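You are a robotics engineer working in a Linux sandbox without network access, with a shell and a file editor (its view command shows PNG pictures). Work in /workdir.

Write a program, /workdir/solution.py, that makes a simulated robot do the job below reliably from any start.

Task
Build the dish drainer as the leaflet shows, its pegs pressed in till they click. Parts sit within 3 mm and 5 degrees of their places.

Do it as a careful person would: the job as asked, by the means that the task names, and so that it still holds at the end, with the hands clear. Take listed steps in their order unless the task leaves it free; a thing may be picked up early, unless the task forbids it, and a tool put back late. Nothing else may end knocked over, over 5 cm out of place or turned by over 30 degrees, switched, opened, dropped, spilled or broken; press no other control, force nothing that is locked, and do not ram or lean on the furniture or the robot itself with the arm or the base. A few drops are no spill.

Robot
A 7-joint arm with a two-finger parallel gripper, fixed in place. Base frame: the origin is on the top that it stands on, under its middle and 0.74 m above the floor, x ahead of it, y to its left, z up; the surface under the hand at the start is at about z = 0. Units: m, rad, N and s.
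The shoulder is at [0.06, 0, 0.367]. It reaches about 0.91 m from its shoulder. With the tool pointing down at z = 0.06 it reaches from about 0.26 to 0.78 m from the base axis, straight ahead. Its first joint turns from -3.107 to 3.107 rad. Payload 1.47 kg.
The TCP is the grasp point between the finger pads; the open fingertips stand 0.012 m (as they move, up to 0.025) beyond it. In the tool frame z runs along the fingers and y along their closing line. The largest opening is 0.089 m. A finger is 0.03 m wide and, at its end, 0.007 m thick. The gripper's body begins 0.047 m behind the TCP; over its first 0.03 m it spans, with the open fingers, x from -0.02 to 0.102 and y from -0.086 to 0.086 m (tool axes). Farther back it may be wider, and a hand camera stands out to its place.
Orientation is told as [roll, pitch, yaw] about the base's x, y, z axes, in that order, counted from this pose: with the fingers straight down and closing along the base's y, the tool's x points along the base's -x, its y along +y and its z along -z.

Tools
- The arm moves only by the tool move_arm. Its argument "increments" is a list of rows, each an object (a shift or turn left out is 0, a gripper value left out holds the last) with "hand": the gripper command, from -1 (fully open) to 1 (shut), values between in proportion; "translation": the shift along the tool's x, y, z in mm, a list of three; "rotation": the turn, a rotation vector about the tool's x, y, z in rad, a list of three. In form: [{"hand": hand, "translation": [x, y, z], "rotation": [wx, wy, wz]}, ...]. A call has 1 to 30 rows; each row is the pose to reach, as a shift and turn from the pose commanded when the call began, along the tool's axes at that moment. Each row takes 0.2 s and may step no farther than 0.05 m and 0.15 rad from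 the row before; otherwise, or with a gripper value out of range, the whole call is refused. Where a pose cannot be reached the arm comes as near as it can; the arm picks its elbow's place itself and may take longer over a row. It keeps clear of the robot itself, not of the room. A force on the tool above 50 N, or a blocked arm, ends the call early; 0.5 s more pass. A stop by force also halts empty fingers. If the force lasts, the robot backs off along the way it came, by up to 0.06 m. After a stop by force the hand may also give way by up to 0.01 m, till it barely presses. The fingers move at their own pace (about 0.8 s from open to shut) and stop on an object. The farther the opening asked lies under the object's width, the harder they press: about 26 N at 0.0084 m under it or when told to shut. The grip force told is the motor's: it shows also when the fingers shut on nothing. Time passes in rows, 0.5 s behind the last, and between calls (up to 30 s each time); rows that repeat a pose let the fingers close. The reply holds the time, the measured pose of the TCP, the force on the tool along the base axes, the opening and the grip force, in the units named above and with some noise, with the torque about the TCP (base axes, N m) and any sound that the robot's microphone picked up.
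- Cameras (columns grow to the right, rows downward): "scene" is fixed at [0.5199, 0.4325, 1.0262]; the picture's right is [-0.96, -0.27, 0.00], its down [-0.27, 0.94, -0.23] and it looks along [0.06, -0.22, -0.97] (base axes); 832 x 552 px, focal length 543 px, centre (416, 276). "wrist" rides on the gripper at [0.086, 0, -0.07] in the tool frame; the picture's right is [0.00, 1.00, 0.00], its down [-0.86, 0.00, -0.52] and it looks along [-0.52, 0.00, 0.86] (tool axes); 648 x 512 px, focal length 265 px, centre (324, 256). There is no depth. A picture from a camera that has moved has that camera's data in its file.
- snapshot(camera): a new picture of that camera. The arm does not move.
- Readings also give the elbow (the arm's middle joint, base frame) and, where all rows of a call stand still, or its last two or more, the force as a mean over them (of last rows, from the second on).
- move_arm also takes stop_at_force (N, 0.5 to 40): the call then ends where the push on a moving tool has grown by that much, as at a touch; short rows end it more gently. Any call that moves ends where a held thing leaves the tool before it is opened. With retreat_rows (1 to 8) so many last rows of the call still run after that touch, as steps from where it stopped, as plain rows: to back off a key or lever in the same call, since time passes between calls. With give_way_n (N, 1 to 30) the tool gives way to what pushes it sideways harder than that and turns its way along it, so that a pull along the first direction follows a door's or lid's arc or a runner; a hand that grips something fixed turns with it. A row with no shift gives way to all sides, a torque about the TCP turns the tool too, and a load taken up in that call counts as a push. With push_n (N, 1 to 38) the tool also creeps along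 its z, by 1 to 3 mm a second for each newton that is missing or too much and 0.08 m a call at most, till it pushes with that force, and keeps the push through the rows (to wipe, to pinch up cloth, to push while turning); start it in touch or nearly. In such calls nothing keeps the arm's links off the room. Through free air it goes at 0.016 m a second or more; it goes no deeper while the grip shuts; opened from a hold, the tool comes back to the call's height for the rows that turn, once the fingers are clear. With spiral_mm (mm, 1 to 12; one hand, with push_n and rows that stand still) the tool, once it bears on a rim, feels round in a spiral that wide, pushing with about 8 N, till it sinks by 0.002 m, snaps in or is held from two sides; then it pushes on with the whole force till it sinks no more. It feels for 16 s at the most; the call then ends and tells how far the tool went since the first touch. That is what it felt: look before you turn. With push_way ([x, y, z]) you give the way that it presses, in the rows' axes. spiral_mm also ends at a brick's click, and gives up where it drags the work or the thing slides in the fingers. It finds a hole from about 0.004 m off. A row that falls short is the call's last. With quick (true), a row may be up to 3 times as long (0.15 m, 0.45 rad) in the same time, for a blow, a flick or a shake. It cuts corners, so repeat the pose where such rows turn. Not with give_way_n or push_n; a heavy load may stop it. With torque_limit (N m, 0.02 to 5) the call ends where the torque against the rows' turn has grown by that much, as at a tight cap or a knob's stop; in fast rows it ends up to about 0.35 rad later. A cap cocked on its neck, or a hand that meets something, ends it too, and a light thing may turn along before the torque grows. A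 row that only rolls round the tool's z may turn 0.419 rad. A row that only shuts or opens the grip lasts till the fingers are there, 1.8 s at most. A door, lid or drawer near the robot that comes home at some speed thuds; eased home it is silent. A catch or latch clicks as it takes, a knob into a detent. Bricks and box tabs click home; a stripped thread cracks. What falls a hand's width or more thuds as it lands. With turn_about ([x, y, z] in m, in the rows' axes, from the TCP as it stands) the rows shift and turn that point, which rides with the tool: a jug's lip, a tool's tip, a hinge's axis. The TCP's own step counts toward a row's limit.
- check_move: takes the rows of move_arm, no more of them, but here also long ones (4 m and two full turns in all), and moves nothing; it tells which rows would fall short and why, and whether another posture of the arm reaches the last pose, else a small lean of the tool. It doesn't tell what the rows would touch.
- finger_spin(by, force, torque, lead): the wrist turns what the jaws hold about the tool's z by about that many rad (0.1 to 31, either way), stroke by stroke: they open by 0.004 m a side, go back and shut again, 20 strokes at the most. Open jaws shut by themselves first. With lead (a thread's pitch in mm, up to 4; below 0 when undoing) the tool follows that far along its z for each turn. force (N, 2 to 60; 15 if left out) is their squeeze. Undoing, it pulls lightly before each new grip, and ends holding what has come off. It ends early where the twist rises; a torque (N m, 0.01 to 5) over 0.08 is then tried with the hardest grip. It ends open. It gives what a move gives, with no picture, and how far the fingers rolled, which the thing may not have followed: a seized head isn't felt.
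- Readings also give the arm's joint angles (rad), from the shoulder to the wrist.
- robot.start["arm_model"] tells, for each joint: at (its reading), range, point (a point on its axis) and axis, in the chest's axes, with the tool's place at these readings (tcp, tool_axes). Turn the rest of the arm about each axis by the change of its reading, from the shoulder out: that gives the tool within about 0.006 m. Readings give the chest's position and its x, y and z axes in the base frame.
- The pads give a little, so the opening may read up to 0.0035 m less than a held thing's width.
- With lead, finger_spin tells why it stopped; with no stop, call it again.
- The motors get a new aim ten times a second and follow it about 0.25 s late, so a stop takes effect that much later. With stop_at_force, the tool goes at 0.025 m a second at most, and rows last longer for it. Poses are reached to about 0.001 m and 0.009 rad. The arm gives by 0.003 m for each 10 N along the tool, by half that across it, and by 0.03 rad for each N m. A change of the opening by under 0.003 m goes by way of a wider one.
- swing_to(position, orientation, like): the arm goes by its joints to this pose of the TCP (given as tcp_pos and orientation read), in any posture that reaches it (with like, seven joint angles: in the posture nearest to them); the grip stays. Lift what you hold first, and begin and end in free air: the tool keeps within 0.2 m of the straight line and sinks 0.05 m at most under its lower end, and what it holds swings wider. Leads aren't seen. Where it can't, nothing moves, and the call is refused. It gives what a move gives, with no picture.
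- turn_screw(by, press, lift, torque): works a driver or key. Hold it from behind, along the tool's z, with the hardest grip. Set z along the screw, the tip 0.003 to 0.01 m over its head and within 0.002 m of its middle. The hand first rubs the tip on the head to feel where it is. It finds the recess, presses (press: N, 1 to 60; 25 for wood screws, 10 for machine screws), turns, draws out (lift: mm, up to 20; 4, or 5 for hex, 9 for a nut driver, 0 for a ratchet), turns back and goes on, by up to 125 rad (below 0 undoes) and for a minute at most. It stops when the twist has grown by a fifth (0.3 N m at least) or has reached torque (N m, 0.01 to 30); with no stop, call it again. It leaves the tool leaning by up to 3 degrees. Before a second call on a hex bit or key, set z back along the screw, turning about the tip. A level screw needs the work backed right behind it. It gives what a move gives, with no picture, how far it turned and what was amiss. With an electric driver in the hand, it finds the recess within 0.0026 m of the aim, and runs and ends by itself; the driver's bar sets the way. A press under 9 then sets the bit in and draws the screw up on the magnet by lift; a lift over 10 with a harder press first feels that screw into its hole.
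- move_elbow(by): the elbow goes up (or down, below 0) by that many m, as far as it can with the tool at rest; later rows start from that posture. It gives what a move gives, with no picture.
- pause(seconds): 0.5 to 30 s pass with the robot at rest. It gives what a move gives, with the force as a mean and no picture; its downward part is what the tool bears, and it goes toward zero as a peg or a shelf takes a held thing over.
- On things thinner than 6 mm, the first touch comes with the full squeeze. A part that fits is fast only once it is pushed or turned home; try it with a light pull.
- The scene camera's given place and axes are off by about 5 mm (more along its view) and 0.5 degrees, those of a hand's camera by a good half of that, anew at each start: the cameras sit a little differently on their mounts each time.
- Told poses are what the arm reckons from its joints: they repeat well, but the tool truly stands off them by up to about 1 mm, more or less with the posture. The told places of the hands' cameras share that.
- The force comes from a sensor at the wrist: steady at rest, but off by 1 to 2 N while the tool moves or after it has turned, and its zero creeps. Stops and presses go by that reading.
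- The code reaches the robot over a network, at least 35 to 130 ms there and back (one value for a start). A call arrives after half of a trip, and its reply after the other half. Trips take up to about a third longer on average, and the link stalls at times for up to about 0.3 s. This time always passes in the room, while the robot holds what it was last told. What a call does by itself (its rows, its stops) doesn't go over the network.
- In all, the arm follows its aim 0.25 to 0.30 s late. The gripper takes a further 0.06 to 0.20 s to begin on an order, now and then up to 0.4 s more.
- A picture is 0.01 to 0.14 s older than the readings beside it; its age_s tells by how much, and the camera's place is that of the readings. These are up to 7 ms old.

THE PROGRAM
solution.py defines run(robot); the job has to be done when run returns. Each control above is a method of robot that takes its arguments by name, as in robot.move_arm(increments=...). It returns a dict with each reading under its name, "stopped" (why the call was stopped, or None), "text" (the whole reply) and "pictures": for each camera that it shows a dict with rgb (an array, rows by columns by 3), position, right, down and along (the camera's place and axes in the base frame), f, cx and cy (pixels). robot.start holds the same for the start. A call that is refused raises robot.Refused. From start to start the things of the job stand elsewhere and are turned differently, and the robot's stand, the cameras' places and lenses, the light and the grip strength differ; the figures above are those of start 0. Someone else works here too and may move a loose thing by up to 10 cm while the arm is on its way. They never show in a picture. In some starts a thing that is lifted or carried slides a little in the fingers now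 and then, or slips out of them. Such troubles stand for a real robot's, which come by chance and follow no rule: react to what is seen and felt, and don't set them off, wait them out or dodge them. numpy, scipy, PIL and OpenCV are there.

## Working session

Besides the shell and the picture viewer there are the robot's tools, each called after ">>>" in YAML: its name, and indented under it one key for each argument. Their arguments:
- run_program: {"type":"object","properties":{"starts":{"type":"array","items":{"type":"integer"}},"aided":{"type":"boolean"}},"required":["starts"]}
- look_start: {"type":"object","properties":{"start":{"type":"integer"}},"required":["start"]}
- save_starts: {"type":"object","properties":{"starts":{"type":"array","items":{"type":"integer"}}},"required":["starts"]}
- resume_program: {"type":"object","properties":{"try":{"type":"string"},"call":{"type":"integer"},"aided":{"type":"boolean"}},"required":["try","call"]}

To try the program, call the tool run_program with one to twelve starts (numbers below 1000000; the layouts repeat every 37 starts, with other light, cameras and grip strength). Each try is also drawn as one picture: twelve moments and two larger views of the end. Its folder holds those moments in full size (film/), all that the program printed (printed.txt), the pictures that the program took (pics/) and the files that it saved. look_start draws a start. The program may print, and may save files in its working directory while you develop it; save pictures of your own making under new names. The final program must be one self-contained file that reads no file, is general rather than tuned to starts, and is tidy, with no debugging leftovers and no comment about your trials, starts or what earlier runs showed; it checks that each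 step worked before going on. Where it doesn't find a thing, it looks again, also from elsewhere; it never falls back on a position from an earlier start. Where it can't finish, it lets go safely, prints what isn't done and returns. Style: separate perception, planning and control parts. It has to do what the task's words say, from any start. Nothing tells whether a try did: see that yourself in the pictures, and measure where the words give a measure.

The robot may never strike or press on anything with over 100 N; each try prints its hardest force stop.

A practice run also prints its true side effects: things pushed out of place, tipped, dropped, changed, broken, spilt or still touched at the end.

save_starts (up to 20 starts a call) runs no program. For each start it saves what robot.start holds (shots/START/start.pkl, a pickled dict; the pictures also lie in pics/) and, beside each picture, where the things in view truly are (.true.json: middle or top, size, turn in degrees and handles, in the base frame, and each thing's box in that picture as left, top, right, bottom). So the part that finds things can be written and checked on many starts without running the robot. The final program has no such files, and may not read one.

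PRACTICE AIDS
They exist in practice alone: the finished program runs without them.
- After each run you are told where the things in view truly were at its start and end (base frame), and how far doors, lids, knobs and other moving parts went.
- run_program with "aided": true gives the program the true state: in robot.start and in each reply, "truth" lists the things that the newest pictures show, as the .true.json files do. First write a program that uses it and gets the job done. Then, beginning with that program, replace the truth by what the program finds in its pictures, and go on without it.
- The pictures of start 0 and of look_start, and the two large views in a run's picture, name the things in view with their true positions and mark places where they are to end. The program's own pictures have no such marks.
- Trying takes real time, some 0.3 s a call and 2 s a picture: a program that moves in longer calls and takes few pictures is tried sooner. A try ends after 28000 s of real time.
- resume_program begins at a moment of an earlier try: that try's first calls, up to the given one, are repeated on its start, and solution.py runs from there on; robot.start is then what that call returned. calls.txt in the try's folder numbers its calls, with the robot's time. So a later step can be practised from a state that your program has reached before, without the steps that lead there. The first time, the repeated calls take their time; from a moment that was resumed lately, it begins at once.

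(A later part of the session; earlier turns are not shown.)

>>> run_program:
  starts: [2001,2002,2003,2004,2005,2006,2007,2008]

```text
start 2001: the program ran to its end; ended at 416 s after 280 calls; force stops 0; side effects: none; picture: runs/040_start2001/film.png
truly, at the start (base frame, m): slotted rail middle [0.33, 0.03, 0.022], turned -90.0 degrees; slotted rail middle [0.272, 0.03, 0.022], turned -90.0 degrees; plate fin middle [0.87, 0.045, 0.048], turned -180.0 degrees; plate fin middle [0.836, 0.045, 0.048], turned -180.0 degrees; plate fin middle [0.802, 0.045, 0.048], turned -180.0 degrees; plate fin middle [0.768, 0.045, 0.048], turned -180.0 degrees; plate fin middle [0.734, 0.045, 0.048], turned -180.0 degrees; cutlery pot middle [0.198, 0.005, 0.056], turned -180.0 degrees; cup peg middle [0.43, 0.182, 0.054], turned -180.0 degrees; cup peg middle [0.372, 0.182, 0.054], turned -180.0 degrees; cup peg middle [0.314, 0.182, 0.054], turned -180.0 degrees; cup peg middle [0.256, 0.182, 0.054], turned -180.0 degrees; cup peg middle [0.198, 0.182, 0.054], turned -180.0 degrees; drainer base middle [0.53, 0.03, 0.024], turned -180.0 degrees; grey work board middle [0.53, 0.065, 0.016], turned -180.0 degrees; dish drainer leaflet middle [0.542, -0.231, 0.133], turned 172.0 degrees
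truly, at the end (base frame, m): slotted rail middle [0.57, -0.042, 0.037], turned 180.0 degrees; slotted rail middle [0.57, 0.039, 0.037], turned 0.0 degrees; plate fin middle [0.638, -0.002, 0.066], turned 180.0 degrees; plate fin middle [0.604, -0.001, 0.066], turned 180.0 degrees; plate fin middle [0.57, -0.001, 0.066], turned 180.0 degrees; plate fin middle [0.536, -0.001, 0.066], turned 180.0 degrees; plate fin middle [0.502, -0.001, 0.066], turned 180.0 degrees; cutlery pot middle [0.421, -0.011, 0.071], turned 135.0 degrees; cup peg middle [0.647, 0.104, 0.069], turned 163.0 degrees; cup peg middle [0.588, 0.104, 0.069], turned 163.0 degrees; cup peg middle [0.531, 0.104, 0.069], turned 164.0 degrees; cup peg middle [0.473, 0.104, 0.069], turned 150.0 degrees; cup peg middle [0.415, 0.104, 0.069], turned 151.0 degrees; drainer base middle [0.53, 0.03, 0.024], turned 180.0 degrees; grey work board middle [0.53, 0.065, 0.016], turned -180.0 degrees; dish drainer leaflet middle [0.542, -0.231, 0.133], turned 172.0 degrees
The drainer is built.

start 2002: the program ran to its end; ended at 424 s after 286 calls; force stops 0; side effects: none; picture: runs/040_start2002/film.png
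truly, at the start (base frame, m): slotted rail middle [0.33, 0.03, 0.022], turned -90.0 degrees; slotted rail middle [0.272, 0.03, 0.022], turned -90.0 degrees; plate fin middle [0.87, 0.045, 0.048], turned -180.0 degrees; plate fin middle [0.836, 0.045, 0.048], turned -180.0 degrees; plate fin middle [0.802, 0.045, 0.048], turned -180.0 degrees; plate fin middle [0.768, 0.045, 0.048], turned -180.0 degrees; plate fin middle [0.734, 0.045, 0.048], turned -180.0 degrees; cutlery pot middle [0.198, 0.005, 0.056], turned -180.0 degrees; cup peg middle [0.43, 0.182, 0.054], turned -180.0 degrees; cup peg middle [0.372, 0.182, 0.054], turned -180.0 degrees; cup peg middle [0.314, 0.182, 0.054], turned -180.0 degrees; cup peg middle [0.256, 0.182, 0.054], turned -180.0 degrees; cup peg middle [0.198, 0.182, 0.054], turned -180.0 degrees; dish drainer leaflet middle [0.454, -0.208, 0.133], turned -179.0 degrees; drainer base middle [0.53, 0.03, 0.024], turned -180.0 degrees
truly, at the end (base frame, m): slotted rail middle [0.57, -0.042, 0.037], turned 180.0 degrees; slotted rail middle [0.57, 0.039, 0.037], turned 0.0 degrees; plate fin middle [0.638, -0.001, 0.066], turned 180.0 degrees; plate fin middle [0.604, -0.002, 0.066], turned -180.0 degrees; plate fin middle [0.57, -0.001, 0.066], turned 180.0 degrees; plate fin middle [0.536, -0.001, 0.066], turned 180.0 degrees; plate fin middle [0.502, -0.001, 0.066], turned 180.0 degrees; cutlery pot middle [0.421, -0.011, 0.071], turned 135.0 degrees; cup peg middle [0.647, 0.104, 0.069], turned 163.0 degrees; cup peg middle [0.589, 0.105, 0.069], turned 163.0 degrees; cup peg middle [0.531, 0.104, 0.069], turned 163.0 degrees; cup peg middle [0.473, 0.104, 0.069], turned 151.0 degrees; cup peg middle [0.415, 0.105, 0.069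], turned 137.0 degrees; drainer base middle [0.53, 0.03, 0.024], turned 180.0 degrees; grey work board middle [0.53, 0.065, 0.016], turned 180.0 degrees; dish drainer leaflet middle [0.454, -0.208, 0.133], turned -179.0 degrees
The drainer is built.

start 2003: the program ran to its end; ended at 430 s after 285 calls; force stops 0; side effects: none; picture: runs/040_start2003/film.png
truly, at the start (base frame, m): slotted rail middle [0.33, 0.03, 0.022], turned -90.0 degrees; slotted rail middle [0.272, 0.03, 0.022], turned -90.0 degrees; plate fin middle [0.87, 0.045, 0.048], turned -180.0 degrees; plate fin middle [0.836, 0.045, 0.048], turned -180.0 degrees; plate fin middle [0.802, 0.045, 0.048], turned -180.0 degrees; plate fin middle [0.768, 0.045, 0.048], turned -180.0 degrees; plate fin middle [0.734, 0.045, 0.048], turned -180.0 degrees; cutlery pot middle [0.198, 0.005, 0.056], turned -180.0 degrees; cup peg middle [0.43, 0.182, 0.054], turned -180.0 degrees; cup peg middle [0.372, 0.182, 0.054], turned -180.0 degrees; cup peg middle [0.314, 0.182, 0.054], turned -180.0 degrees; cup peg middle [0.256, 0.182, 0.054], turned -180.0 degrees; grey work board middle [0.53, 0.065, 0.016], turned -180.0 degrees; drainer base middle [0.53, 0.03, 0.024], turned -180.0 degrees
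truly, at the end (base frame, m): slotted rail middle [0.571, -0.041, 0.037], turned -180.0 degrees; slotted rail middle [0.57, 0.039, 0.037], turned -180.0 degrees; plate fin middle [0.639, -0.001, 0.066], turned -180.0 degrees; plate fin middle [0.605, -0.001, 0.066], turned -180.0 degrees; plate fin middle [0.571, -0.001, 0.066], turned -180.0 degrees; plate fin middle [0.536, -0.001, 0.066], turned 180.0 degrees; plate fin middle [0.503, -0.001, 0.066], turned -180.0 degrees; cutlery pot middle [0.421, -0.011, 0.071], turned 135.0 degrees; cup peg middle [0.646, 0.104, 0.069], turned 165.0 degrees; cup peg middle [0.589, 0.104, 0.069], turned 164.0 degrees; cup peg middle [0.53, 0.104, 0.069], turned 165.0 degrees; cup peg middle [0.473, 0.104, 0.069], turned 150.0 degrees; cup peg middle [0.415, 0.104, 0.069], turned 136.0 degrees; drainer base middle [0.53, 0.03, 0.024], turned -180.0 degrees; grey work board middle [0.53, 0.065, 0.016], turned -180.0 degrees; dish drainer leaflet middle [0.528, -0.273, 0.133], turned 179.0 degrees
The drainer is built.

start 2004: the program ran to its end; ended at 486 s after 322 calls; force stops 0; side effects: none; picture: runs/040_start2004/film.png
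truly, at the start (base frame, m): slotted rail middle [0.33, 0.08, 0.022], turned -90.0 degrees; slotted rail middle [0.278, -0.021, 0.022], turned -87.0 degrees; plate fin middle [0.87, 0.095, 0.048], turned -180.0 degrees; plate fin middle [0.836, 0.095, 0.048], turned -180.0 degrees; plate fin middle [0.802, 0.095, 0.048], turned -180.0 degrees; plate fin middle [0.768, 0.095, 0.048], turned -180.0 degrees; plate fin middle [0.734, 0.095, 0.048], turned -180.0 degrees; cutlery pot middle [0.198, 0.055, 0.056], turned -180.0 degrees; cup peg middle [0.43, 0.232, 0.054], turned -180.0 degrees; cup peg middle [0.372, 0.232, 0.054], turned -180.0 degrees; cup peg middle [0.314, 0.232, 0.054], turned -180.0 degrees; cup peg middle [0.256, 0.232, 0.054], turned -180.0 degrees; cup peg middle [0.198, 0.232, 0.054], turned -180.0 degrees; dish drainer leaflet middle [0.611, -0.171, 0.133], turned 178.0 degrees; drainer base middle [0.53, 0.08, 0.024], turned -180.0 degrees; grey work board middle [0.53, 0.115, 0.016], turned -180.0 degrees
truly, at the end (base frame, m): slotted rail middle [0.571, 0.009, 0.037], turned -180.0 degrees; slotted rail middle [0.571, 0.089, 0.037], turned -180.0 degrees; plate fin middle [0.639, 0.049, 0.066], turned -180.0 degrees; plate fin middle [0.605, 0.049, 0.066], turned -180.0 degrees; plate fin middle [0.571, 0.049, 0.066], turned 180.0 degrees; plate fin middle [0.537, 0.049, 0.066], turned -180.0 degrees; plate fin middle [0.503, 0.049, 0.066], turned -180.0 degrees; cutlery pot middle [0.421, 0.04, 0.071], turned 123.0 degrees; cup peg middle [0.647, 0.154, 0.069], turned 165.0 degrees; cup peg middle [0.589, 0.154, 0.069], turned 164.0 degrees; cup peg middle [0.531, 0.154, 0.069], turned 150.0 degrees; cup peg middle [0.473,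 0.154, 0.069], turned 150.0 degrees; cup peg middle [0.416, 0.155, 0.069], turned 152.0 degrees; drainer base middle [0.53, 0.08, 0.024], turned -180.0 degrees; grey work board middle [0.531, 0.115, 0.016], turned -180.0 degrees; dish drainer leaflet middle [0.611, -0.171, 0.133], turned 178.0 degrees
Looking again: the rail slipped out of the fingers.
The drainer is built.

start 2005: the program ran to its end; ended at 399 s after 276 calls; force stops 0; side effects: none; picture: runs/040_start2005/film.png
truly, at the start (base frame, m): slotted rail middle [0.33, 0.03, 0.022], turned -90.0 degrees; slotted rail middle [0.282, -0.03, 0.022], turned -91.0 degrees; plate fin middle [0.87, 0.045, 0.048], turned 180.0 degrees; plate fin middle [0.836, 0.045, 0.048], turned 180.0 degrees; plate fin middle [0.802, 0.045, 0.048], turned 180.0 degrees; plate fin middle [0.768, 0.045, 0.048], turned 180.0 degrees; plate fin middle [0.734, 0.045, 0.048], turned 180.0 degrees; cutlery pot middle [0.22, -0.105, 0.053], turned -2.0 degrees; cup peg middle [0.43, 0.182, 0.054], turned 180.0 degrees; cup peg middle [0.372, 0.182, 0.054], turned 180.0 degrees; cup peg middle [0.314, 0.182, 0.054], turned 180.0 degrees; cup peg middle [0.256, 0.182, 0.054], turned 180.0 degrees; cup peg middle [0.198, 0.182, 0.054], turned 180.0 degrees; grey work board middle [0.53, 0.065, 0.016], turned 180.0 degrees; drainer base middle [0.53, 0.03, 0.024], turned 180.0 degrees
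truly, at the end (base frame, m): slotted rail middle [0.57, -0.041, 0.037], turned -180.0 degrees; slotted rail middle [0.57, 0.039, 0.037], turned 0.0 degrees; plate fin middle [0.638, -0.001, 0.066], turned 180.0 degrees; plate fin middle [0.604, -0.001, 0.066], turned -180.0 degrees; plate fin middle [0.57, -0.001, 0.066], turned -180.0 degrees; plate fin middle [0.536, -0.001, 0.066], turned -180.0 degrees; plate fin middle [0.502, -0.001, 0.066], turned -180.0 degrees; cutlery pot middle [0.421, -0.01, 0.071], turned -34.0 degrees; cup peg middle [0.646, 0.104, 0.069], turned 164.0 degrees; cup peg middle [0.589, 0.104, 0.069], turned 163.0 degrees; cup peg middle [0.531, 0.104, 0.069], turned 165.0 degrees; cup peg middle [0.472, 0.104, 0.069], turned 150.0 degrees; cup peg middle [0.415, 0.104, 0.069], turned 136.0 degrees; drainer base middle [0.53, 0.03, 0.024], turned 180.0 degrees; grey work board middle [0.53, 0.065, 0.016], turned -180.0 degrees; dish drainer leaflet middle [0.531, -0.272, 0.133], turned 177.0 degrees
The drainer is built.

start 2006: the program ran to its end; ended at 399 s after 276 calls; force stops 0; side effects: none; picture: runs/040_start2006/film.png
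truly, at the start (base frame, m): slotted rail middle [0.33, 0.08, 0.022], turned -90.0 degrees; slotted rail middle [0.272, 0.08, 0.022], turned -90.0 degrees; plate fin middle [0.87, 0.095, 0.048], turned -180.0 degrees; plate fin middle [0.836, 0.095, 0.048], turned -180.0 degrees; plate fin middle [0.802, 0.095, 0.048], turned -180.0 degrees; plate fin middle [0.768, 0.095, 0.048], turned -180.0 degrees; plate fin middle [0.734, 0.095, 0.048], turned -180.0 degrees; cutlery pot middle [0.198, 0.055, 0.056], turned -180.0 degrees; cup peg middle [0.43, 0.232, 0.054], turned -180.0 degrees; cup peg middle [0.372, 0.232, 0.054], turned -180.0 degrees; cup peg middle [0.314, 0.232, 0.054], turned -180.0 degrees; cup peg middle [0.256, 0.232, 0.054], turned -180.0 degrees; cup peg middle [0.198, 0.232, 0.054], turned -180.0 degrees; drainer base middle [0.53, 0.08, 0.024], turned -180.0 degrees; grey work board middle [0.53, 0.115, 0.016], turned -180.0 degrees; dish drainer leaflet middle [0.628, -0.221, 0.133], turned 169.0 degrees
truly, at the end (base frame, m): slotted rail middle [0.57, 0.008, 0.037], turned -180.0 degrees; slotted rail middle [0.57, 0.089, 0.037], turned -180.0 degrees; plate fin middle [0.638, 0.049, 0.066], turned 180.0 degrees; plate fin middle [0.604, 0.049, 0.066], turned -180.0 degrees; plate fin middle [0.57, 0.049, 0.066], turned -180.0 degrees; plate fin middle [0.536, 0.049, 0.066], turned -180.0 degrees; plate fin middle [0.502, 0.049, 0.066], turned -180.0 degrees; cutlery pot middle [0.421, 0.04, 0.071], turned 120.0 degrees; cup peg middle [0.646, 0.154, 0.069], turned 165.0 degrees; cup peg middle [0.589, 0.154, 0.069], turned 163.0 degrees; cup peg middle [0.53, 0.154, 0.069], turned 150.0 degrees; cup peg middle [0.473, 0.154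, 0.069], turned 150.0 degrees; cup peg middle [0.415, 0.154, 0.069], turned 151.0 degrees; drainer base middle [0.53, 0.08, 0.024], turned -180.0 degrees; grey work board middle [0.53, 0.115, 0.016], turned -180.0 degrees; dish drainer leaflet middle [0.628, -0.221, 0.133], turned 169.0 degrees
The drainer is built.

start 2007: the program ran to its end; ended at 419 s after 280 calls; force stops 0; side effects: none; picture: runs/040_start2007/film.png
truly, at the start (base frame, m): slotted rail middle [0.33, 0.03, 0.022], turned -90.0 degrees; slotted rail middle [0.272, 0.03, 0.022], turned -90.0 degrees; plate fin middle [0.87, 0.045, 0.048], turned -180.0 degrees; plate fin middle [0.836, 0.045, 0.048], turned -180.0 degrees; plate fin middle [0.802, 0.045, 0.048], turned -180.0 degrees; plate fin middle [0.768, 0.045, 0.048], turned -180.0 degrees; plate fin middle [0.734, 0.045, 0.048], turned -180.0 degrees; cutlery pot middle [0.198, 0.005, 0.056], turned -180.0 degrees; cup peg middle [0.43, 0.182, 0.054], turned -180.0 degrees; cup peg middle [0.372, 0.182, 0.054], turned -180.0 degrees; cup peg middle [0.314, 0.182, 0.054], turned -180.0 degrees; cup peg middle [0.256, 0.182, 0.054], turned -180.0 degrees; cup peg middle [0.198, 0.182, 0.054], turned -180.0 degrees; grey work board middle [0.53, 0.065, 0.016], turned -180.0 degrees; drainer base middle [0.53, 0.03, 0.024], turned -180.0 degrees
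truly, at the end (base frame, m): slotted rail middle [0.57, -0.042, 0.037], turned -180.0 degrees; slotted rail middle [0.57, 0.039, 0.037], turned 180.0 degrees; plate fin middle [0.638, -0.001, 0.066], turned -180.0 degrees; plate fin middle [0.604, -0.001, 0.066], turned -180.0 degrees; plate fin middle [0.57, -0.001, 0.066], turned -180.0 degrees; plate fin middle [0.536, -0.001, 0.066], turned -180.0 degrees; plate fin middle [0.502, -0.001, 0.066], turned -180.0 degrees; cutlery pot middle [0.421, -0.01, 0.071], turned 135.0 degrees; cup peg middle [0.646, 0.104, 0.069], turned 164.0 degrees; cup peg middle [0.589, 0.104, 0.069], turned 164.0 degrees; cup peg middle [0.531, 0.104, 0.069], turned 164.0 degrees; cup peg middle [0.472, 0.104, 0.069], turned 150.0 degrees; cup peg middle [0.415, 0.104, 0.069], turned 137.0 degrees; drainer base middle [0.53, 0.03, 0.024], turned 180.0 degrees; grey work board middle [0.53, 0.065, 0.016], turned -180.0 degrees; dish drainer leaflet middle [0.537, -0.278, 0.133], turned -165.0 degrees
The drainer is built.

start 2008: the program ran to its end; ended at 432 s after 282 calls; force stops 0; side effects: none; picture: runs/040_start2008/film.png
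truly, at the start (base frame, m): slotted rail middle [0.33, 0.03, 0.022], turned -90.0 degrees; slotted rail middle [0.272, 0.03, 0.022], turned -90.0 degrees; plate fin middle [0.87, 0.045, 0.048], turned -180.0 degrees; plate fin middle [0.836, 0.045, 0.048], turned -180.0 degrees; plate fin middle [0.802, 0.045, 0.048], turned -180.0 degrees; plate fin middle [0.768, 0.045, 0.048], turned -180.0 degrees; plate fin middle [0.734, 0.045, 0.048], turned -180.0 degrees; cutlery pot middle [0.198, 0.005, 0.056], turned -180.0 degrees; cup peg middle [0.43, 0.182, 0.054], turned -180.0 degrees; cup peg middle [0.372, 0.182, 0.054], turned -180.0 degrees; cup peg middle [0.314, 0.182, 0.054], turned -180.0 degrees; cup peg middle [0.256, 0.182, 0.054], turned -180.0 degrees; cup peg middle [0.198, 0.182, 0.054], turned -180.0 degrees
truly, at the end (base frame, m): slotted rail middle [0.571, -0.042, 0.037], turned 180.0 degrees; slotted rail middle [0.571, 0.039, 0.037], turned 0.0 degrees; plate fin middle [0.639, -0.001, 0.066], turned 180.0 degrees; plate fin middle [0.605, -0.001, 0.066], turned -180.0 degrees; plate fin middle [0.571, -0.001, 0.066], turned 180.0 degrees; plate fin middle [0.537, -0.001, 0.066], turned -180.0 degrees; plate fin middle [0.503, -0.001, 0.066], turned 180.0 degrees; cutlery pot middle [0.422, -0.01, 0.071], turned 135.0 degrees; cup peg middle [0.647, 0.104, 0.069], turned 165.0 degrees; cup peg middle [0.589, 0.104, 0.069], turned 165.0 degrees; cup peg middle [0.531, 0.104, 0.069], turned 164.0 degrees; cup peg middle [0.473, 0.104, 0.069], turned 150.0 degrees; cup peg middle [0.415, 0.104, 0.069], turned 136.0 degrees; drainer base middle [0.531, 0.03, 0.024], turned 180.0 degrees; grey work board middle [0.531, 0.065, 0.016],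 turned -180.0 degrees; dish drainer leaflet middle [0.611, -0.279, 0.133], turned 167.0 degrees
The drainer is built.
```

View /workdir/runs/040_start2004/film.png

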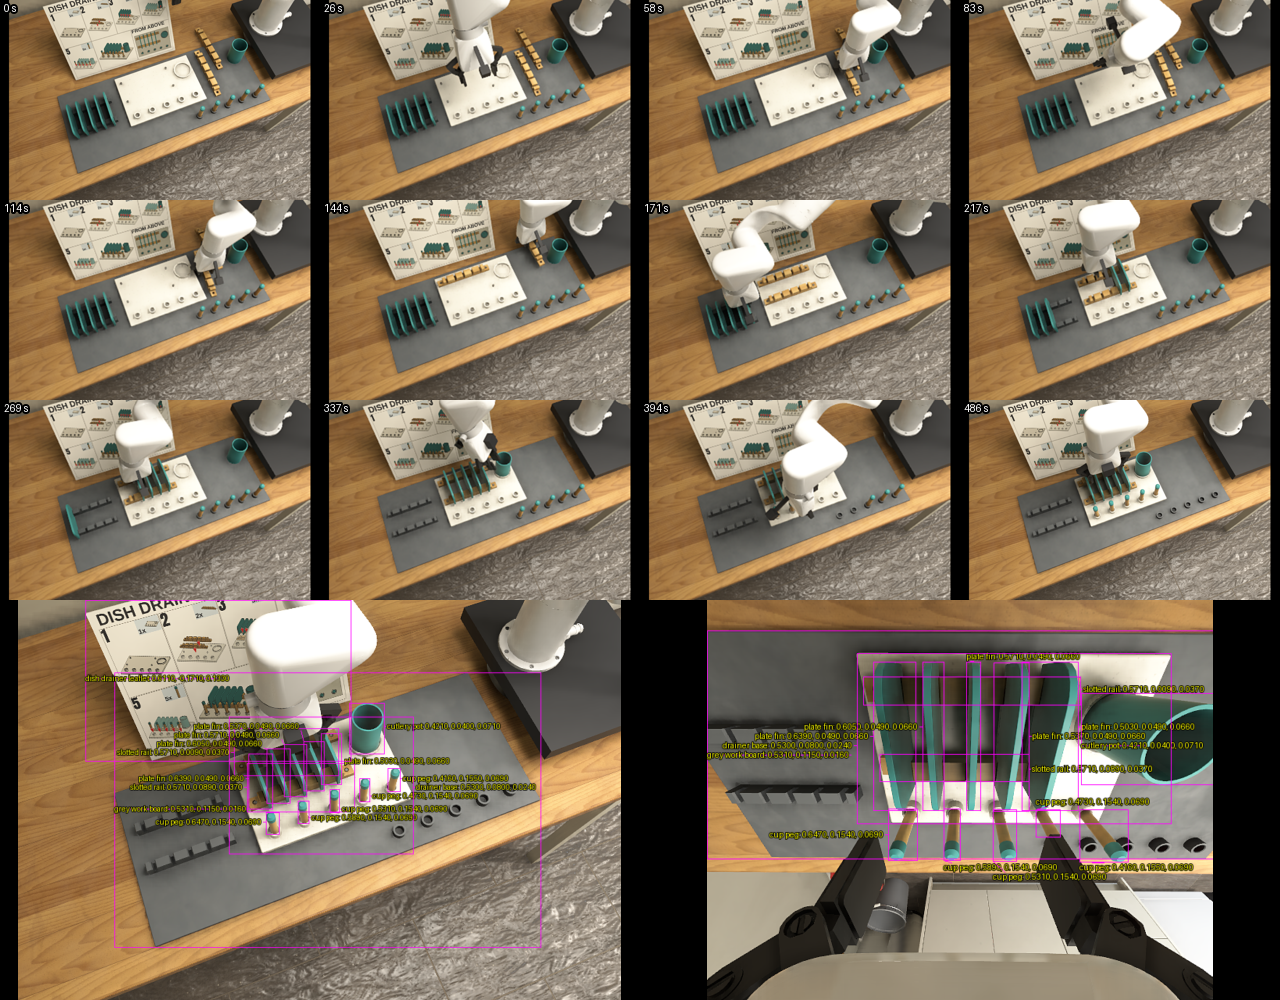

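```bash
cd /workdir/runs; for d in 040_*; do echo $d $(grep -ci "snap\|click" $d/calls.txt) $(grep -ci "thud" $d/calls.txt); done; head -5 040_start2004/calls.txt | cut -c1-250; ls 040_start2004
```

```text
040_start2001 51 0
040_start2002 52 0
040_start2003 51 0
040_start2004 60 0
040_start2005 51 0
040_start2006 51 0
040_start2007 52 0
040_start2008 52 0
1 1.2 s move_arm
2 4.7 s swing_to
3 4.8 s snapshot
4 7.8 s swing_to
5 9.4 s move_arm
calls.txt
film
film.png
pics
printed.txt
solution.py
```

>>> run_program:
  starts: [2009,2010,2011,2012,2013,2014,2015,2016]

```text
start 2009: the program ran to its end; ended at 423 s after 279 calls; force stops 0; side effects: none; picture: runs/041_start2009/film.png
truly, at the start (base frame, m): slotted rail middle [0.33, 0.03, 0.022], turned -90.0 degrees; slotted rail middle [0.272, 0.03, 0.022], turned -90.0 degrees; plate fin middle [0.87, 0.045, 0.048], turned -180.0 degrees; plate fin middle [0.836, 0.045, 0.048], turned -180.0 degrees; plate fin middle [0.802, 0.045, 0.048], turned -180.0 degrees; plate fin middle [0.768, 0.045, 0.048], turned -180.0 degrees; plate fin middle [0.734, 0.045, 0.048], turned -180.0 degrees; cutlery pot middle [0.198, 0.005, 0.056], turned -180.0 degrees; cup peg middle [0.43, 0.182, 0.054], turned -180.0 degrees; cup peg middle [0.372, 0.182, 0.054], turned -180.0 degrees; cup peg middle [0.314, 0.182, 0.054], turned -180.0 degrees; cup peg middle [0.256, 0.182, 0.054], turned -180.0 degrees; cup peg middle [0.198, 0.182, 0.054], turned -180.0 degrees; dish drainer leaflet middle [0.655, -0.23, 0.133], turned 178.0 degrees; drainer base middle [0.53, 0.03, 0.024], turned -180.0 degrees
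truly, at the end (base frame, m): slotted rail middle [0.57, -0.042, 0.037], turned 180.0 degrees; slotted rail middle [0.57, 0.039, 0.037], turned 0.0 degrees; plate fin middle [0.638, -0.001, 0.066], turned -180.0 degrees; plate fin middle [0.604, -0.001, 0.066], turned 180.0 degrees; plate fin middle [0.569, -0.001, 0.066], turned -180.0 degrees; plate fin middle [0.536, -0.001, 0.066], turned -180.0 degrees; plate fin middle [0.502, -0.001, 0.066], turned 180.0 degrees; cutlery pot middle [0.421, -0.011, 0.071], turned 135.0 degrees; cup peg middle [0.647, 0.104, 0.069], turned 163.0 degrees; cup peg middle [0.589, 0.104, 0.069], turned 163.0 degrees; cup peg middle [0.53, 0.104, 0.069], turned 164.0 degrees; cup peg middle [0.473, 0.104, 0.069], turned 150.0 degrees; cup peg middle [0.414, 0.104, 0.069], turned 136.0 degrees; drainer base middle [0.53, 0.03, 0.024], turned 180.0 degrees; grey work board middle [0.53, 0.065, 0.016], turned -180.0 degrees; dish drainer leaflet middle [0.655, -0.23, 0.133], turned 178.0 degrees
The drainer is built.

start 2010: the program ran to its end; ended at 420 s after 290 calls; force stops 0; side effects: none; picture: runs/041_start2010/film.png
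truly, at the start (base frame, m): slotted rail middle [0.33, -0.02, 0.022], turned -90.0 degrees; slotted rail middle [0.272, -0.02, 0.022], turned -90.0 degrees; plate fin middle [0.87, -0.005, 0.048], turned -180.0 degrees; plate fin middle [0.836, -0.005, 0.048], turned -180.0 degrees; plate fin middle [0.802, -0.005, 0.048], turned -180.0 degrees; plate fin middle [0.768, -0.005, 0.048], turned -180.0 degrees; plate fin middle [0.734, -0.005, 0.048], turned -180.0 degrees; cutlery pot middle [0.198, -0.045, 0.056], turned -180.0 degrees; cup peg middle [0.43, 0.132, 0.054], turned -180.0 degrees; cup peg middle [0.372, 0.132, 0.054], turned -180.0 degrees; cup peg middle [0.314, 0.132, 0.054], turned -180.0 degrees; cup peg middle [0.256, 0.132, 0.054], turned -180.0 degrees; cup peg middle [0.198, 0.132, 0.054], turned -180.0 degrees; drainer base middle [0.53, -0.02, 0.024], turned -180.0 degrees; grey work board middle [0.53, 0.015, 0.016], turned -180.0 degrees
truly, at the end (base frame, m): slotted rail middle [0.57, -0.092, 0.037], turned 0.0 degrees; slotted rail middle [0.571, -0.011, 0.037], turned 0.0 degrees; plate fin middle [0.639, -0.052, 0.066], turned 180.0 degrees; plate fin middle [0.605, -0.052, 0.066], turned 180.0 degrees; plate fin middle [0.571, -0.051, 0.066], turned 180.0 degrees; plate fin middle [0.537, -0.051, 0.066], turned 180.0 degrees; plate fin middle [0.503, -0.051, 0.066], turned 180.0 degrees; cutlery pot middle [0.421, -0.06, 0.071], turned 149.0 degrees; cup peg middle [0.646, 0.054, 0.069], turned 165.0 degrees; cup peg middle [0.588, 0.054, 0.069], turned 149.0 degrees; cup peg middle [0.531, 0.054, 0.069], turned 149.0 degrees; cup peg middle [0.472, 0.054, 0.069], turned 164.0 degrees; cup peg middle [0.415, 0.054, 0.069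], turned 150.0 degrees; drainer base middle [0.53, -0.02, 0.024], turned 180.0 degrees; grey work board middle [0.53, 0.015, 0.016], turned 180.0 degrees; dish drainer leaflet middle [0.595, -0.306, 0.133], turned -172.0 degrees
The drainer is built.

start 2011: the program ran to its end; ended at 554 s after 353 calls; force stops 0; side effects: none; picture: runs/041_start2011/film.png
truly, at the start (base frame, m): slotted rail middle [0.33, -0.02, 0.022], turned -90.0 degrees; slotted rail middle [0.272, -0.02, 0.022], turned -90.0 degrees; plate fin middle [0.87, -0.005, 0.048], turned -180.0 degrees; plate fin middle [0.836, -0.005, 0.048], turned -180.0 degrees; plate fin middle [0.802, -0.005, 0.048], turned -180.0 degrees; plate fin middle [0.768, -0.005, 0.048], turned -180.0 degrees; plate fin middle [0.734, -0.005, 0.048], turned -180.0 degrees; cutlery pot middle [0.198, -0.045, 0.056], turned -180.0 degrees; cup peg middle [0.43, 0.132, 0.054], turned -180.0 degrees; cup peg middle [0.372, 0.132, 0.054], turned -180.0 degrees; cup peg middle [0.314, 0.132, 0.054], turned -180.0 degrees; cup peg middle [0.256, 0.132, 0.054], turned -180.0 degrees; cup peg middle [0.198, 0.132, 0.054], turned -180.0 degrees; dish drainer leaflet middle [0.53, -0.305, 0.133], turned 179.0 degrees; drainer base middle [0.53, -0.02, 0.024], turned -180.0 degrees; grey work board middle [0.53, 0.015, 0.016], turned -180.0 degrees
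truly, at the end (base frame, m): slotted rail middle [0.57, -0.092, 0.037], turned 0.0 degrees; slotted rail middle [0.57, -0.011, 0.037], turned 0.0 degrees; plate fin middle [0.638, -0.052, 0.066], turned 180.0 degrees; plate fin middle [0.604, -0.051, 0.066], turned -180.0 degrees; plate fin middle [0.57, -0.051, 0.066], turned 180.0 degrees; plate fin middle [0.536, -0.052, 0.066], turned 180.0 degrees; plate fin middle [0.502, -0.051, 0.066], turned 180.0 degrees; cutlery pot middle [0.421, -0.06, 0.071], turned 150.0 degrees; cup peg middle [0.646, 0.054, 0.069], turned 166.0 degrees; cup peg middle [0.588, 0.054, 0.069], turned 149.0 degrees; cup peg middle [0.53, 0.054, 0.069], turned 149.0 degrees; cup peg middle [0.473, 0.054, 0.069], turned 149.0 degrees; cup peg middle [0.415, 0.054, 0.069], turned 150.0 degrees; drainer base middle [0.53, -0.02, 0.024], turned 180.0 degrees; grey work board middle [0.53, 0.015, 0.016], turned -180.0 degrees; dish drainer leaflet middle [0.53, -0.305, 0.133], turned 179.0 degrees
Looking again: the rail slipped out of the fingers.
The drainer is built.

start 2012: the program ran to its end; ended at 461 s after 303 calls; force stops 0; side effects: none; picture: runs/041_start2012/film.png
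truly, at the start (base frame, m): slotted rail middle [0.33, 0.08, 0.022], turned -90.0 degrees; slotted rail middle [0.272, 0.08, 0.022], turned -90.0 degrees; plate fin middle [0.87, 0.095, 0.048], turned -180.0 degrees; plate fin middle [0.836, 0.095, 0.048], turned -180.0 degrees; plate fin middle [0.802, 0.095, 0.048], turned -180.0 degrees; plate fin middle [0.768, 0.095, 0.048], turned -180.0 degrees; plate fin middle [0.734, 0.095, 0.048], turned -180.0 degrees; cutlery pot middle [0.198, 0.055, 0.056], turned -180.0 degrees; cup peg middle [0.43, 0.232, 0.054], turned -180.0 degrees; cup peg middle [0.372, 0.232, 0.054], turned -180.0 degrees; cup peg middle [0.314, 0.232, 0.054], turned -180.0 degrees; cup peg middle [0.256, 0.232, 0.054], turned -180.0 degrees; cup peg middle [0.198, 0.232, 0.054], turned -180.0 degrees; drainer base middle [0.53, 0.08, 0.024], turned -180.0 degrees; grey work board middle [0.53, 0.115, 0.016], turned -180.0 degrees; dish drainer leaflet middle [0.49, -0.172, 0.133], turned 178.0 degrees
truly, at the end (base frame, m): slotted rail middle [0.57, 0.008, 0.037], turned -180.0 degrees; slotted rail middle [0.57, 0.089, 0.037], turned -180.0 degrees; plate fin middle [0.638, 0.049, 0.066], turned -180.0 degrees; plate fin middle [0.605, 0.049, 0.066], turned -180.0 degrees; plate fin middle [0.57, 0.049, 0.066], turned -180.0 degrees; plate fin middle [0.536, 0.049, 0.066], turned -180.0 degrees; plate fin middle [0.503, 0.049, 0.066], turned -180.0 degrees; cutlery pot middle [0.42, 0.04, 0.071], turned 121.0 degrees; cup peg middle [0.647, 0.154, 0.069], turned 163.0 degrees; cup peg middle [0.589, 0.154, 0.069], turned 163.0 degrees; cup peg middle [0.531, 0.154, 0.069], turned 136.0 degrees; cup peg middle [0.472, 0.154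, 0.069], turned 150.0 degrees; cup peg middle [0.415, 0.154, 0.069], turned 151.0 degrees; drainer base middle [0.53, 0.08, 0.024], turned -180.0 degrees; grey work board middle [0.53, 0.115, 0.016], turned -180.0 degrees; dish drainer leaflet middle [0.49, -0.172, 0.133], turned 178.0 degrees
Looking again: the rail is not where it was.
The drainer is built.

start 2013: the program ran to its end; ended at 443 s after 284 calls; force stops 0; side effects: none; picture: runs/041_start2013/film.png
truly, at the start (base frame, m): slotted rail middle [0.496, 0.306, 0.014], turned 171.0 degrees; slotted rail middle [0.272, 0.08, 0.022], turned -90.0 degrees; plate fin middle [0.87, 0.095, 0.048], turned -180.0 degrees; plate fin middle [0.836, 0.095, 0.048], turned -180.0 degrees; plate fin middle [0.802, 0.095, 0.048], turned -180.0 degrees; plate fin middle [0.768, 0.095, 0.048], turned -180.0 degrees; plate fin middle [0.734, 0.095, 0.048], turned -180.0 degrees; cutlery pot middle [0.198, 0.055, 0.056], turned -180.0 degrees; cup peg middle [0.43, 0.232, 0.054], turned -180.0 degrees; cup peg middle [0.372, 0.232, 0.054], turned -180.0 degrees; cup peg middle [0.314, 0.232, 0.054], turned -180.0 degrees; cup peg middle [0.256, 0.232, 0.054], turned -180.0 degrees; cup peg middle [0.198, 0.232, 0.054], turned -180.0 degrees; dish drainer leaflet middle [0.53, -0.24, 0.133], turned 180.0 degrees; drainer base middle [0.53, 0.08, 0.024], turned -180.0 degrees; grey work board middle [0.53, 0.115, 0.016], turned -180.0 degrees
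truly, at the end (base frame, m): slotted rail middle [0.57, 0.008, 0.037], turned -180.0 degrees; slotted rail middle [0.57, 0.089, 0.037], turned 0.0 degrees; plate fin middle [0.638, 0.049, 0.066], turned -180.0 degrees; plate fin middle [0.604, 0.049, 0.066], turned -180.0 degrees; plate fin middle [0.57, 0.049, 0.066], turned -180.0 degrees; plate fin middle [0.536, 0.049, 0.066], turned -180.0 degrees; plate fin middle [0.503, 0.049, 0.066], turned -180.0 degrees; cutlery pot middle [0.42, 0.04, 0.071], turned 124.0 degrees; cup peg middle [0.646, 0.154, 0.07], turned 164.0 degrees; cup peg middle [0.588, 0.154, 0.069], turned 163.0 degrees; cup peg middle [0.531, 0.154, 0.07], turned 140.0 degrees; cup peg middle [0.473, 0.154, 0.069], turned 138.0 degrees; cup peg middle [0.415, 0.154, 0.069], turned 152.0 degrees; drainer base middle [0.53, 0.08, 0.024], turned 180.0 degrees; grey work board middle [0.53, 0.115, 0.016], turned 180.0 degrees; dish drainer leaflet middle [0.53, -0.24, 0.133], turned 180.0 degrees
The drainer is built.

start 2014: the program ran to its end; ended at 401 s after 275 calls; force stops 0; side effects: none; picture: runs/041_start2014/film.png
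truly, at the start (base frame, m): slotted rail middle [0.33, 0.03, 0.022], turned -90.0 degrees; slotted rail middle [0.272, 0.03, 0.022], turned -90.0 degrees; plate fin middle [0.87, 0.045, 0.048], turned -180.0 degrees; plate fin middle [0.836, 0.045, 0.048], turned -180.0 degrees; plate fin middle [0.802, 0.045, 0.048], turned -180.0 degrees; plate fin middle [0.768, 0.045, 0.048], turned -180.0 degrees; plate fin middle [0.734, 0.045, 0.048], turned -180.0 degrees; cutlery pot middle [0.198, 0.005, 0.056], turned -180.0 degrees; cup peg middle [0.43, 0.182, 0.054], turned -180.0 degrees; cup peg middle [0.372, 0.182, 0.054], turned -180.0 degrees; cup peg middle [0.314, 0.182, 0.054], turned -180.0 degrees; cup peg middle [0.256, 0.182, 0.054], turned -180.0 degrees; cup peg middle [0.198, 0.182, 0.054], turned -180.0 degrees; drainer base middle [0.53, 0.03, 0.024], turned -180.0 degrees; grey work board middle [0.53, 0.065, 0.016], turned -180.0 degrees
truly, at the end (base frame, m): slotted rail middle [0.57, -0.042, 0.037], turned 180.0 degrees; slotted rail middle [0.57, 0.039, 0.037], turned 0.0 degrees; plate fin middle [0.638, -0.001, 0.066], turned 180.0 degrees; plate fin middle [0.604, -0.001, 0.066], turned 180.0 degrees; plate fin middle [0.57, -0.001, 0.066], turned 180.0 degrees; plate fin middle [0.536, -0.001, 0.066], turned 180.0 degrees; plate fin middle [0.502, -0.001, 0.066], turned 180.0 degrees; cutlery pot middle [0.421, -0.011, 0.071], turned 135.0 degrees; cup peg middle [0.647, 0.104, 0.07], turned 165.0 degrees; cup peg middle [0.589, 0.104, 0.069], turned 165.0 degrees; cup peg middle [0.531, 0.104, 0.069], turned 163.0 degrees; cup peg middle [0.472, 0.104, 0.069], turned 151.0 degrees; cup peg middle [0.415, 0.104, 0.069], turned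 135.0 degrees; drainer base middle [0.53, 0.03, 0.024], turned 180.0 degrees; grey work board middle [0.53, 0.065, 0.016], turned -180.0 degrees; dish drainer leaflet middle [0.633, -0.281, 0.133], turned -167.0 degrees
The drainer is built.

start 2015: the program ran to its end; ended at 493 s after 315 calls; force stops 0; side effects: none; picture: runs/041_start2015/film.png
truly, at the start (base frame, m): slotted rail middle [0.33, 0.03, 0.022], turned -90.0 degrees; slotted rail middle [0.273, -0.024, 0.022], turned 100.0 degrees; plate fin middle [0.87, 0.045, 0.048], turned -180.0 degrees; plate fin middle [0.836, 0.045, 0.048], turned -180.0 degrees; plate fin middle [0.802, 0.045, 0.048], turned -180.0 degrees; plate fin middle [0.768, 0.045, 0.048], turned -180.0 degrees; plate fin middle [0.734, 0.045, 0.048], turned -180.0 degrees; cutlery pot middle [0.198, 0.005, 0.056], turned -180.0 degrees; cup peg middle [0.43, 0.182, 0.054], turned -180.0 degrees; cup peg middle [0.372, 0.182, 0.054], turned -180.0 degrees; cup peg middle [0.314, 0.182, 0.054], turned -180.0 degrees; cup peg middle [0.256, 0.182, 0.054], turned -180.0 degrees; cup peg middle [0.198, 0.182, 0.054], turned -180.0 degrees; grey work board middle [0.53, 0.065, 0.016], turned -180.0 degrees; drainer base middle [0.53, 0.03, 0.024], turned -180.0 degrees
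truly, at the end (base frame, m): slotted rail middle [0.568, -0.042, 0.037], turned 180.0 degrees; slotted rail middle [0.568, 0.038, 0.037], turned 0.0 degrees; plate fin middle [0.636, -0.001, 0.066], turned -180.0 degrees; plate fin middle [0.602, -0.001, 0.066], turned -180.0 degrees; plate fin middle [0.568, -0.001, 0.066], turned -180.0 degrees; plate fin middle [0.534, -0.001, 0.066], turned -180.0 degrees; plate fin middle [0.5, -0.001, 0.066], turned 180.0 degrees; cutlery pot middle [0.418, -0.011, 0.071], turned 130.0 degrees; cup peg middle [0.644, 0.104, 0.07], turned 164.0 degrees; cup peg middle [0.586, 0.104, 0.069], turned 165.0 degrees; cup peg middle [0.528, 0.104, 0.069], turned 164.0 degrees; cup peg middle [0.471, 0.104, 0.069], turned 151.0 degrees; cup peg middle [0.413, 0.104, 0.069], turned 136.0 degrees; drainer base middle [0.528, 0.03, 0.024], turned 180.0 degrees; grey work board middle [0.528, 0.065, 0.016], turned 180.0 degrees; dish drainer leaflet middle [0.581, -0.272, 0.133], turned 171.0 degrees
Looking again: the fin is stuck.
The drainer is built.

start 2016: the program ran to its end; ended at 446 s after 306 calls; force stops 0; side effects: none; picture: runs/041_start2016/film.png
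truly, at the start (base frame, m): slotted rail middle [0.33, 0.03, 0.022], turned -90.0 degrees; slotted rail middle [0.272, 0.03, 0.022], turned -90.0 degrees; plate fin middle [0.87, 0.045, 0.048], turned -180.0 degrees; plate fin middle [0.836, 0.045, 0.048], turned -180.0 degrees; plate fin middle [0.802, 0.045, 0.048], turned -180.0 degrees; plate fin middle [0.768, 0.045, 0.048], turned -180.0 degrees; plate fin middle [0.734, 0.045, 0.048], turned -180.0 degrees; cutlery pot middle [0.198, 0.005, 0.056], turned -180.0 degrees; cup peg middle [0.43, 0.182, 0.054], turned -180.0 degrees; cup peg middle [0.372, 0.182, 0.054], turned -180.0 degrees; cup peg middle [0.314, 0.182, 0.054], turned -180.0 degrees; cup peg middle [0.256, 0.182, 0.054], turned -180.0 degrees; cup peg middle [0.198, 0.182, 0.054], turned -180.0 degrees; drainer base middle [0.53, 0.03, 0.024], turned -180.0 degrees; dish drainer leaflet middle [0.525, -0.265, 0.133], turned 177.0 degrees; grey work board middle [0.53, 0.065, 0.016], turned -180.0 degrees
truly, at the end (base frame, m): slotted rail middle [0.57, -0.042, 0.037], turned -180.0 degrees; slotted rail middle [0.57, 0.039, 0.037], turned 0.0 degrees; plate fin middle [0.638, -0.001, 0.066], turned -180.0 degrees; plate fin middle [0.604, -0.001, 0.066], turned 180.0 degrees; plate fin middle [0.57, -0.001, 0.066], turned 180.0 degrees; plate fin middle [0.536, -0.001, 0.066], turned -180.0 degrees; plate fin middle [0.502, -0.001, 0.066], turned -180.0 degrees; cutlery pot middle [0.421, -0.01, 0.071], turned 140.0 degrees; cup peg middle [0.646, 0.104, 0.069], turned 165.0 degrees; cup peg middle [0.589, 0.104, 0.069], turned 164.0 degrees; cup peg middle [0.53, 0.104, 0.069], turned 164.0 degrees; cup peg middle [0.473, 0.104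, 0.069], turned 150.0 degrees; cup peg middle [0.415, 0.104, 0.069], turned 151.0 degrees; drainer base middle [0.53, 0.03, 0.024], turned 180.0 degrees; grey work board middle [0.53, 0.065, 0.016], turned -180.0 degrees; dish drainer leaflet middle [0.525, -0.265, 0.133], turned 177.0 degrees
Looking again: the rail is not where it was.
The drainer is built.
```

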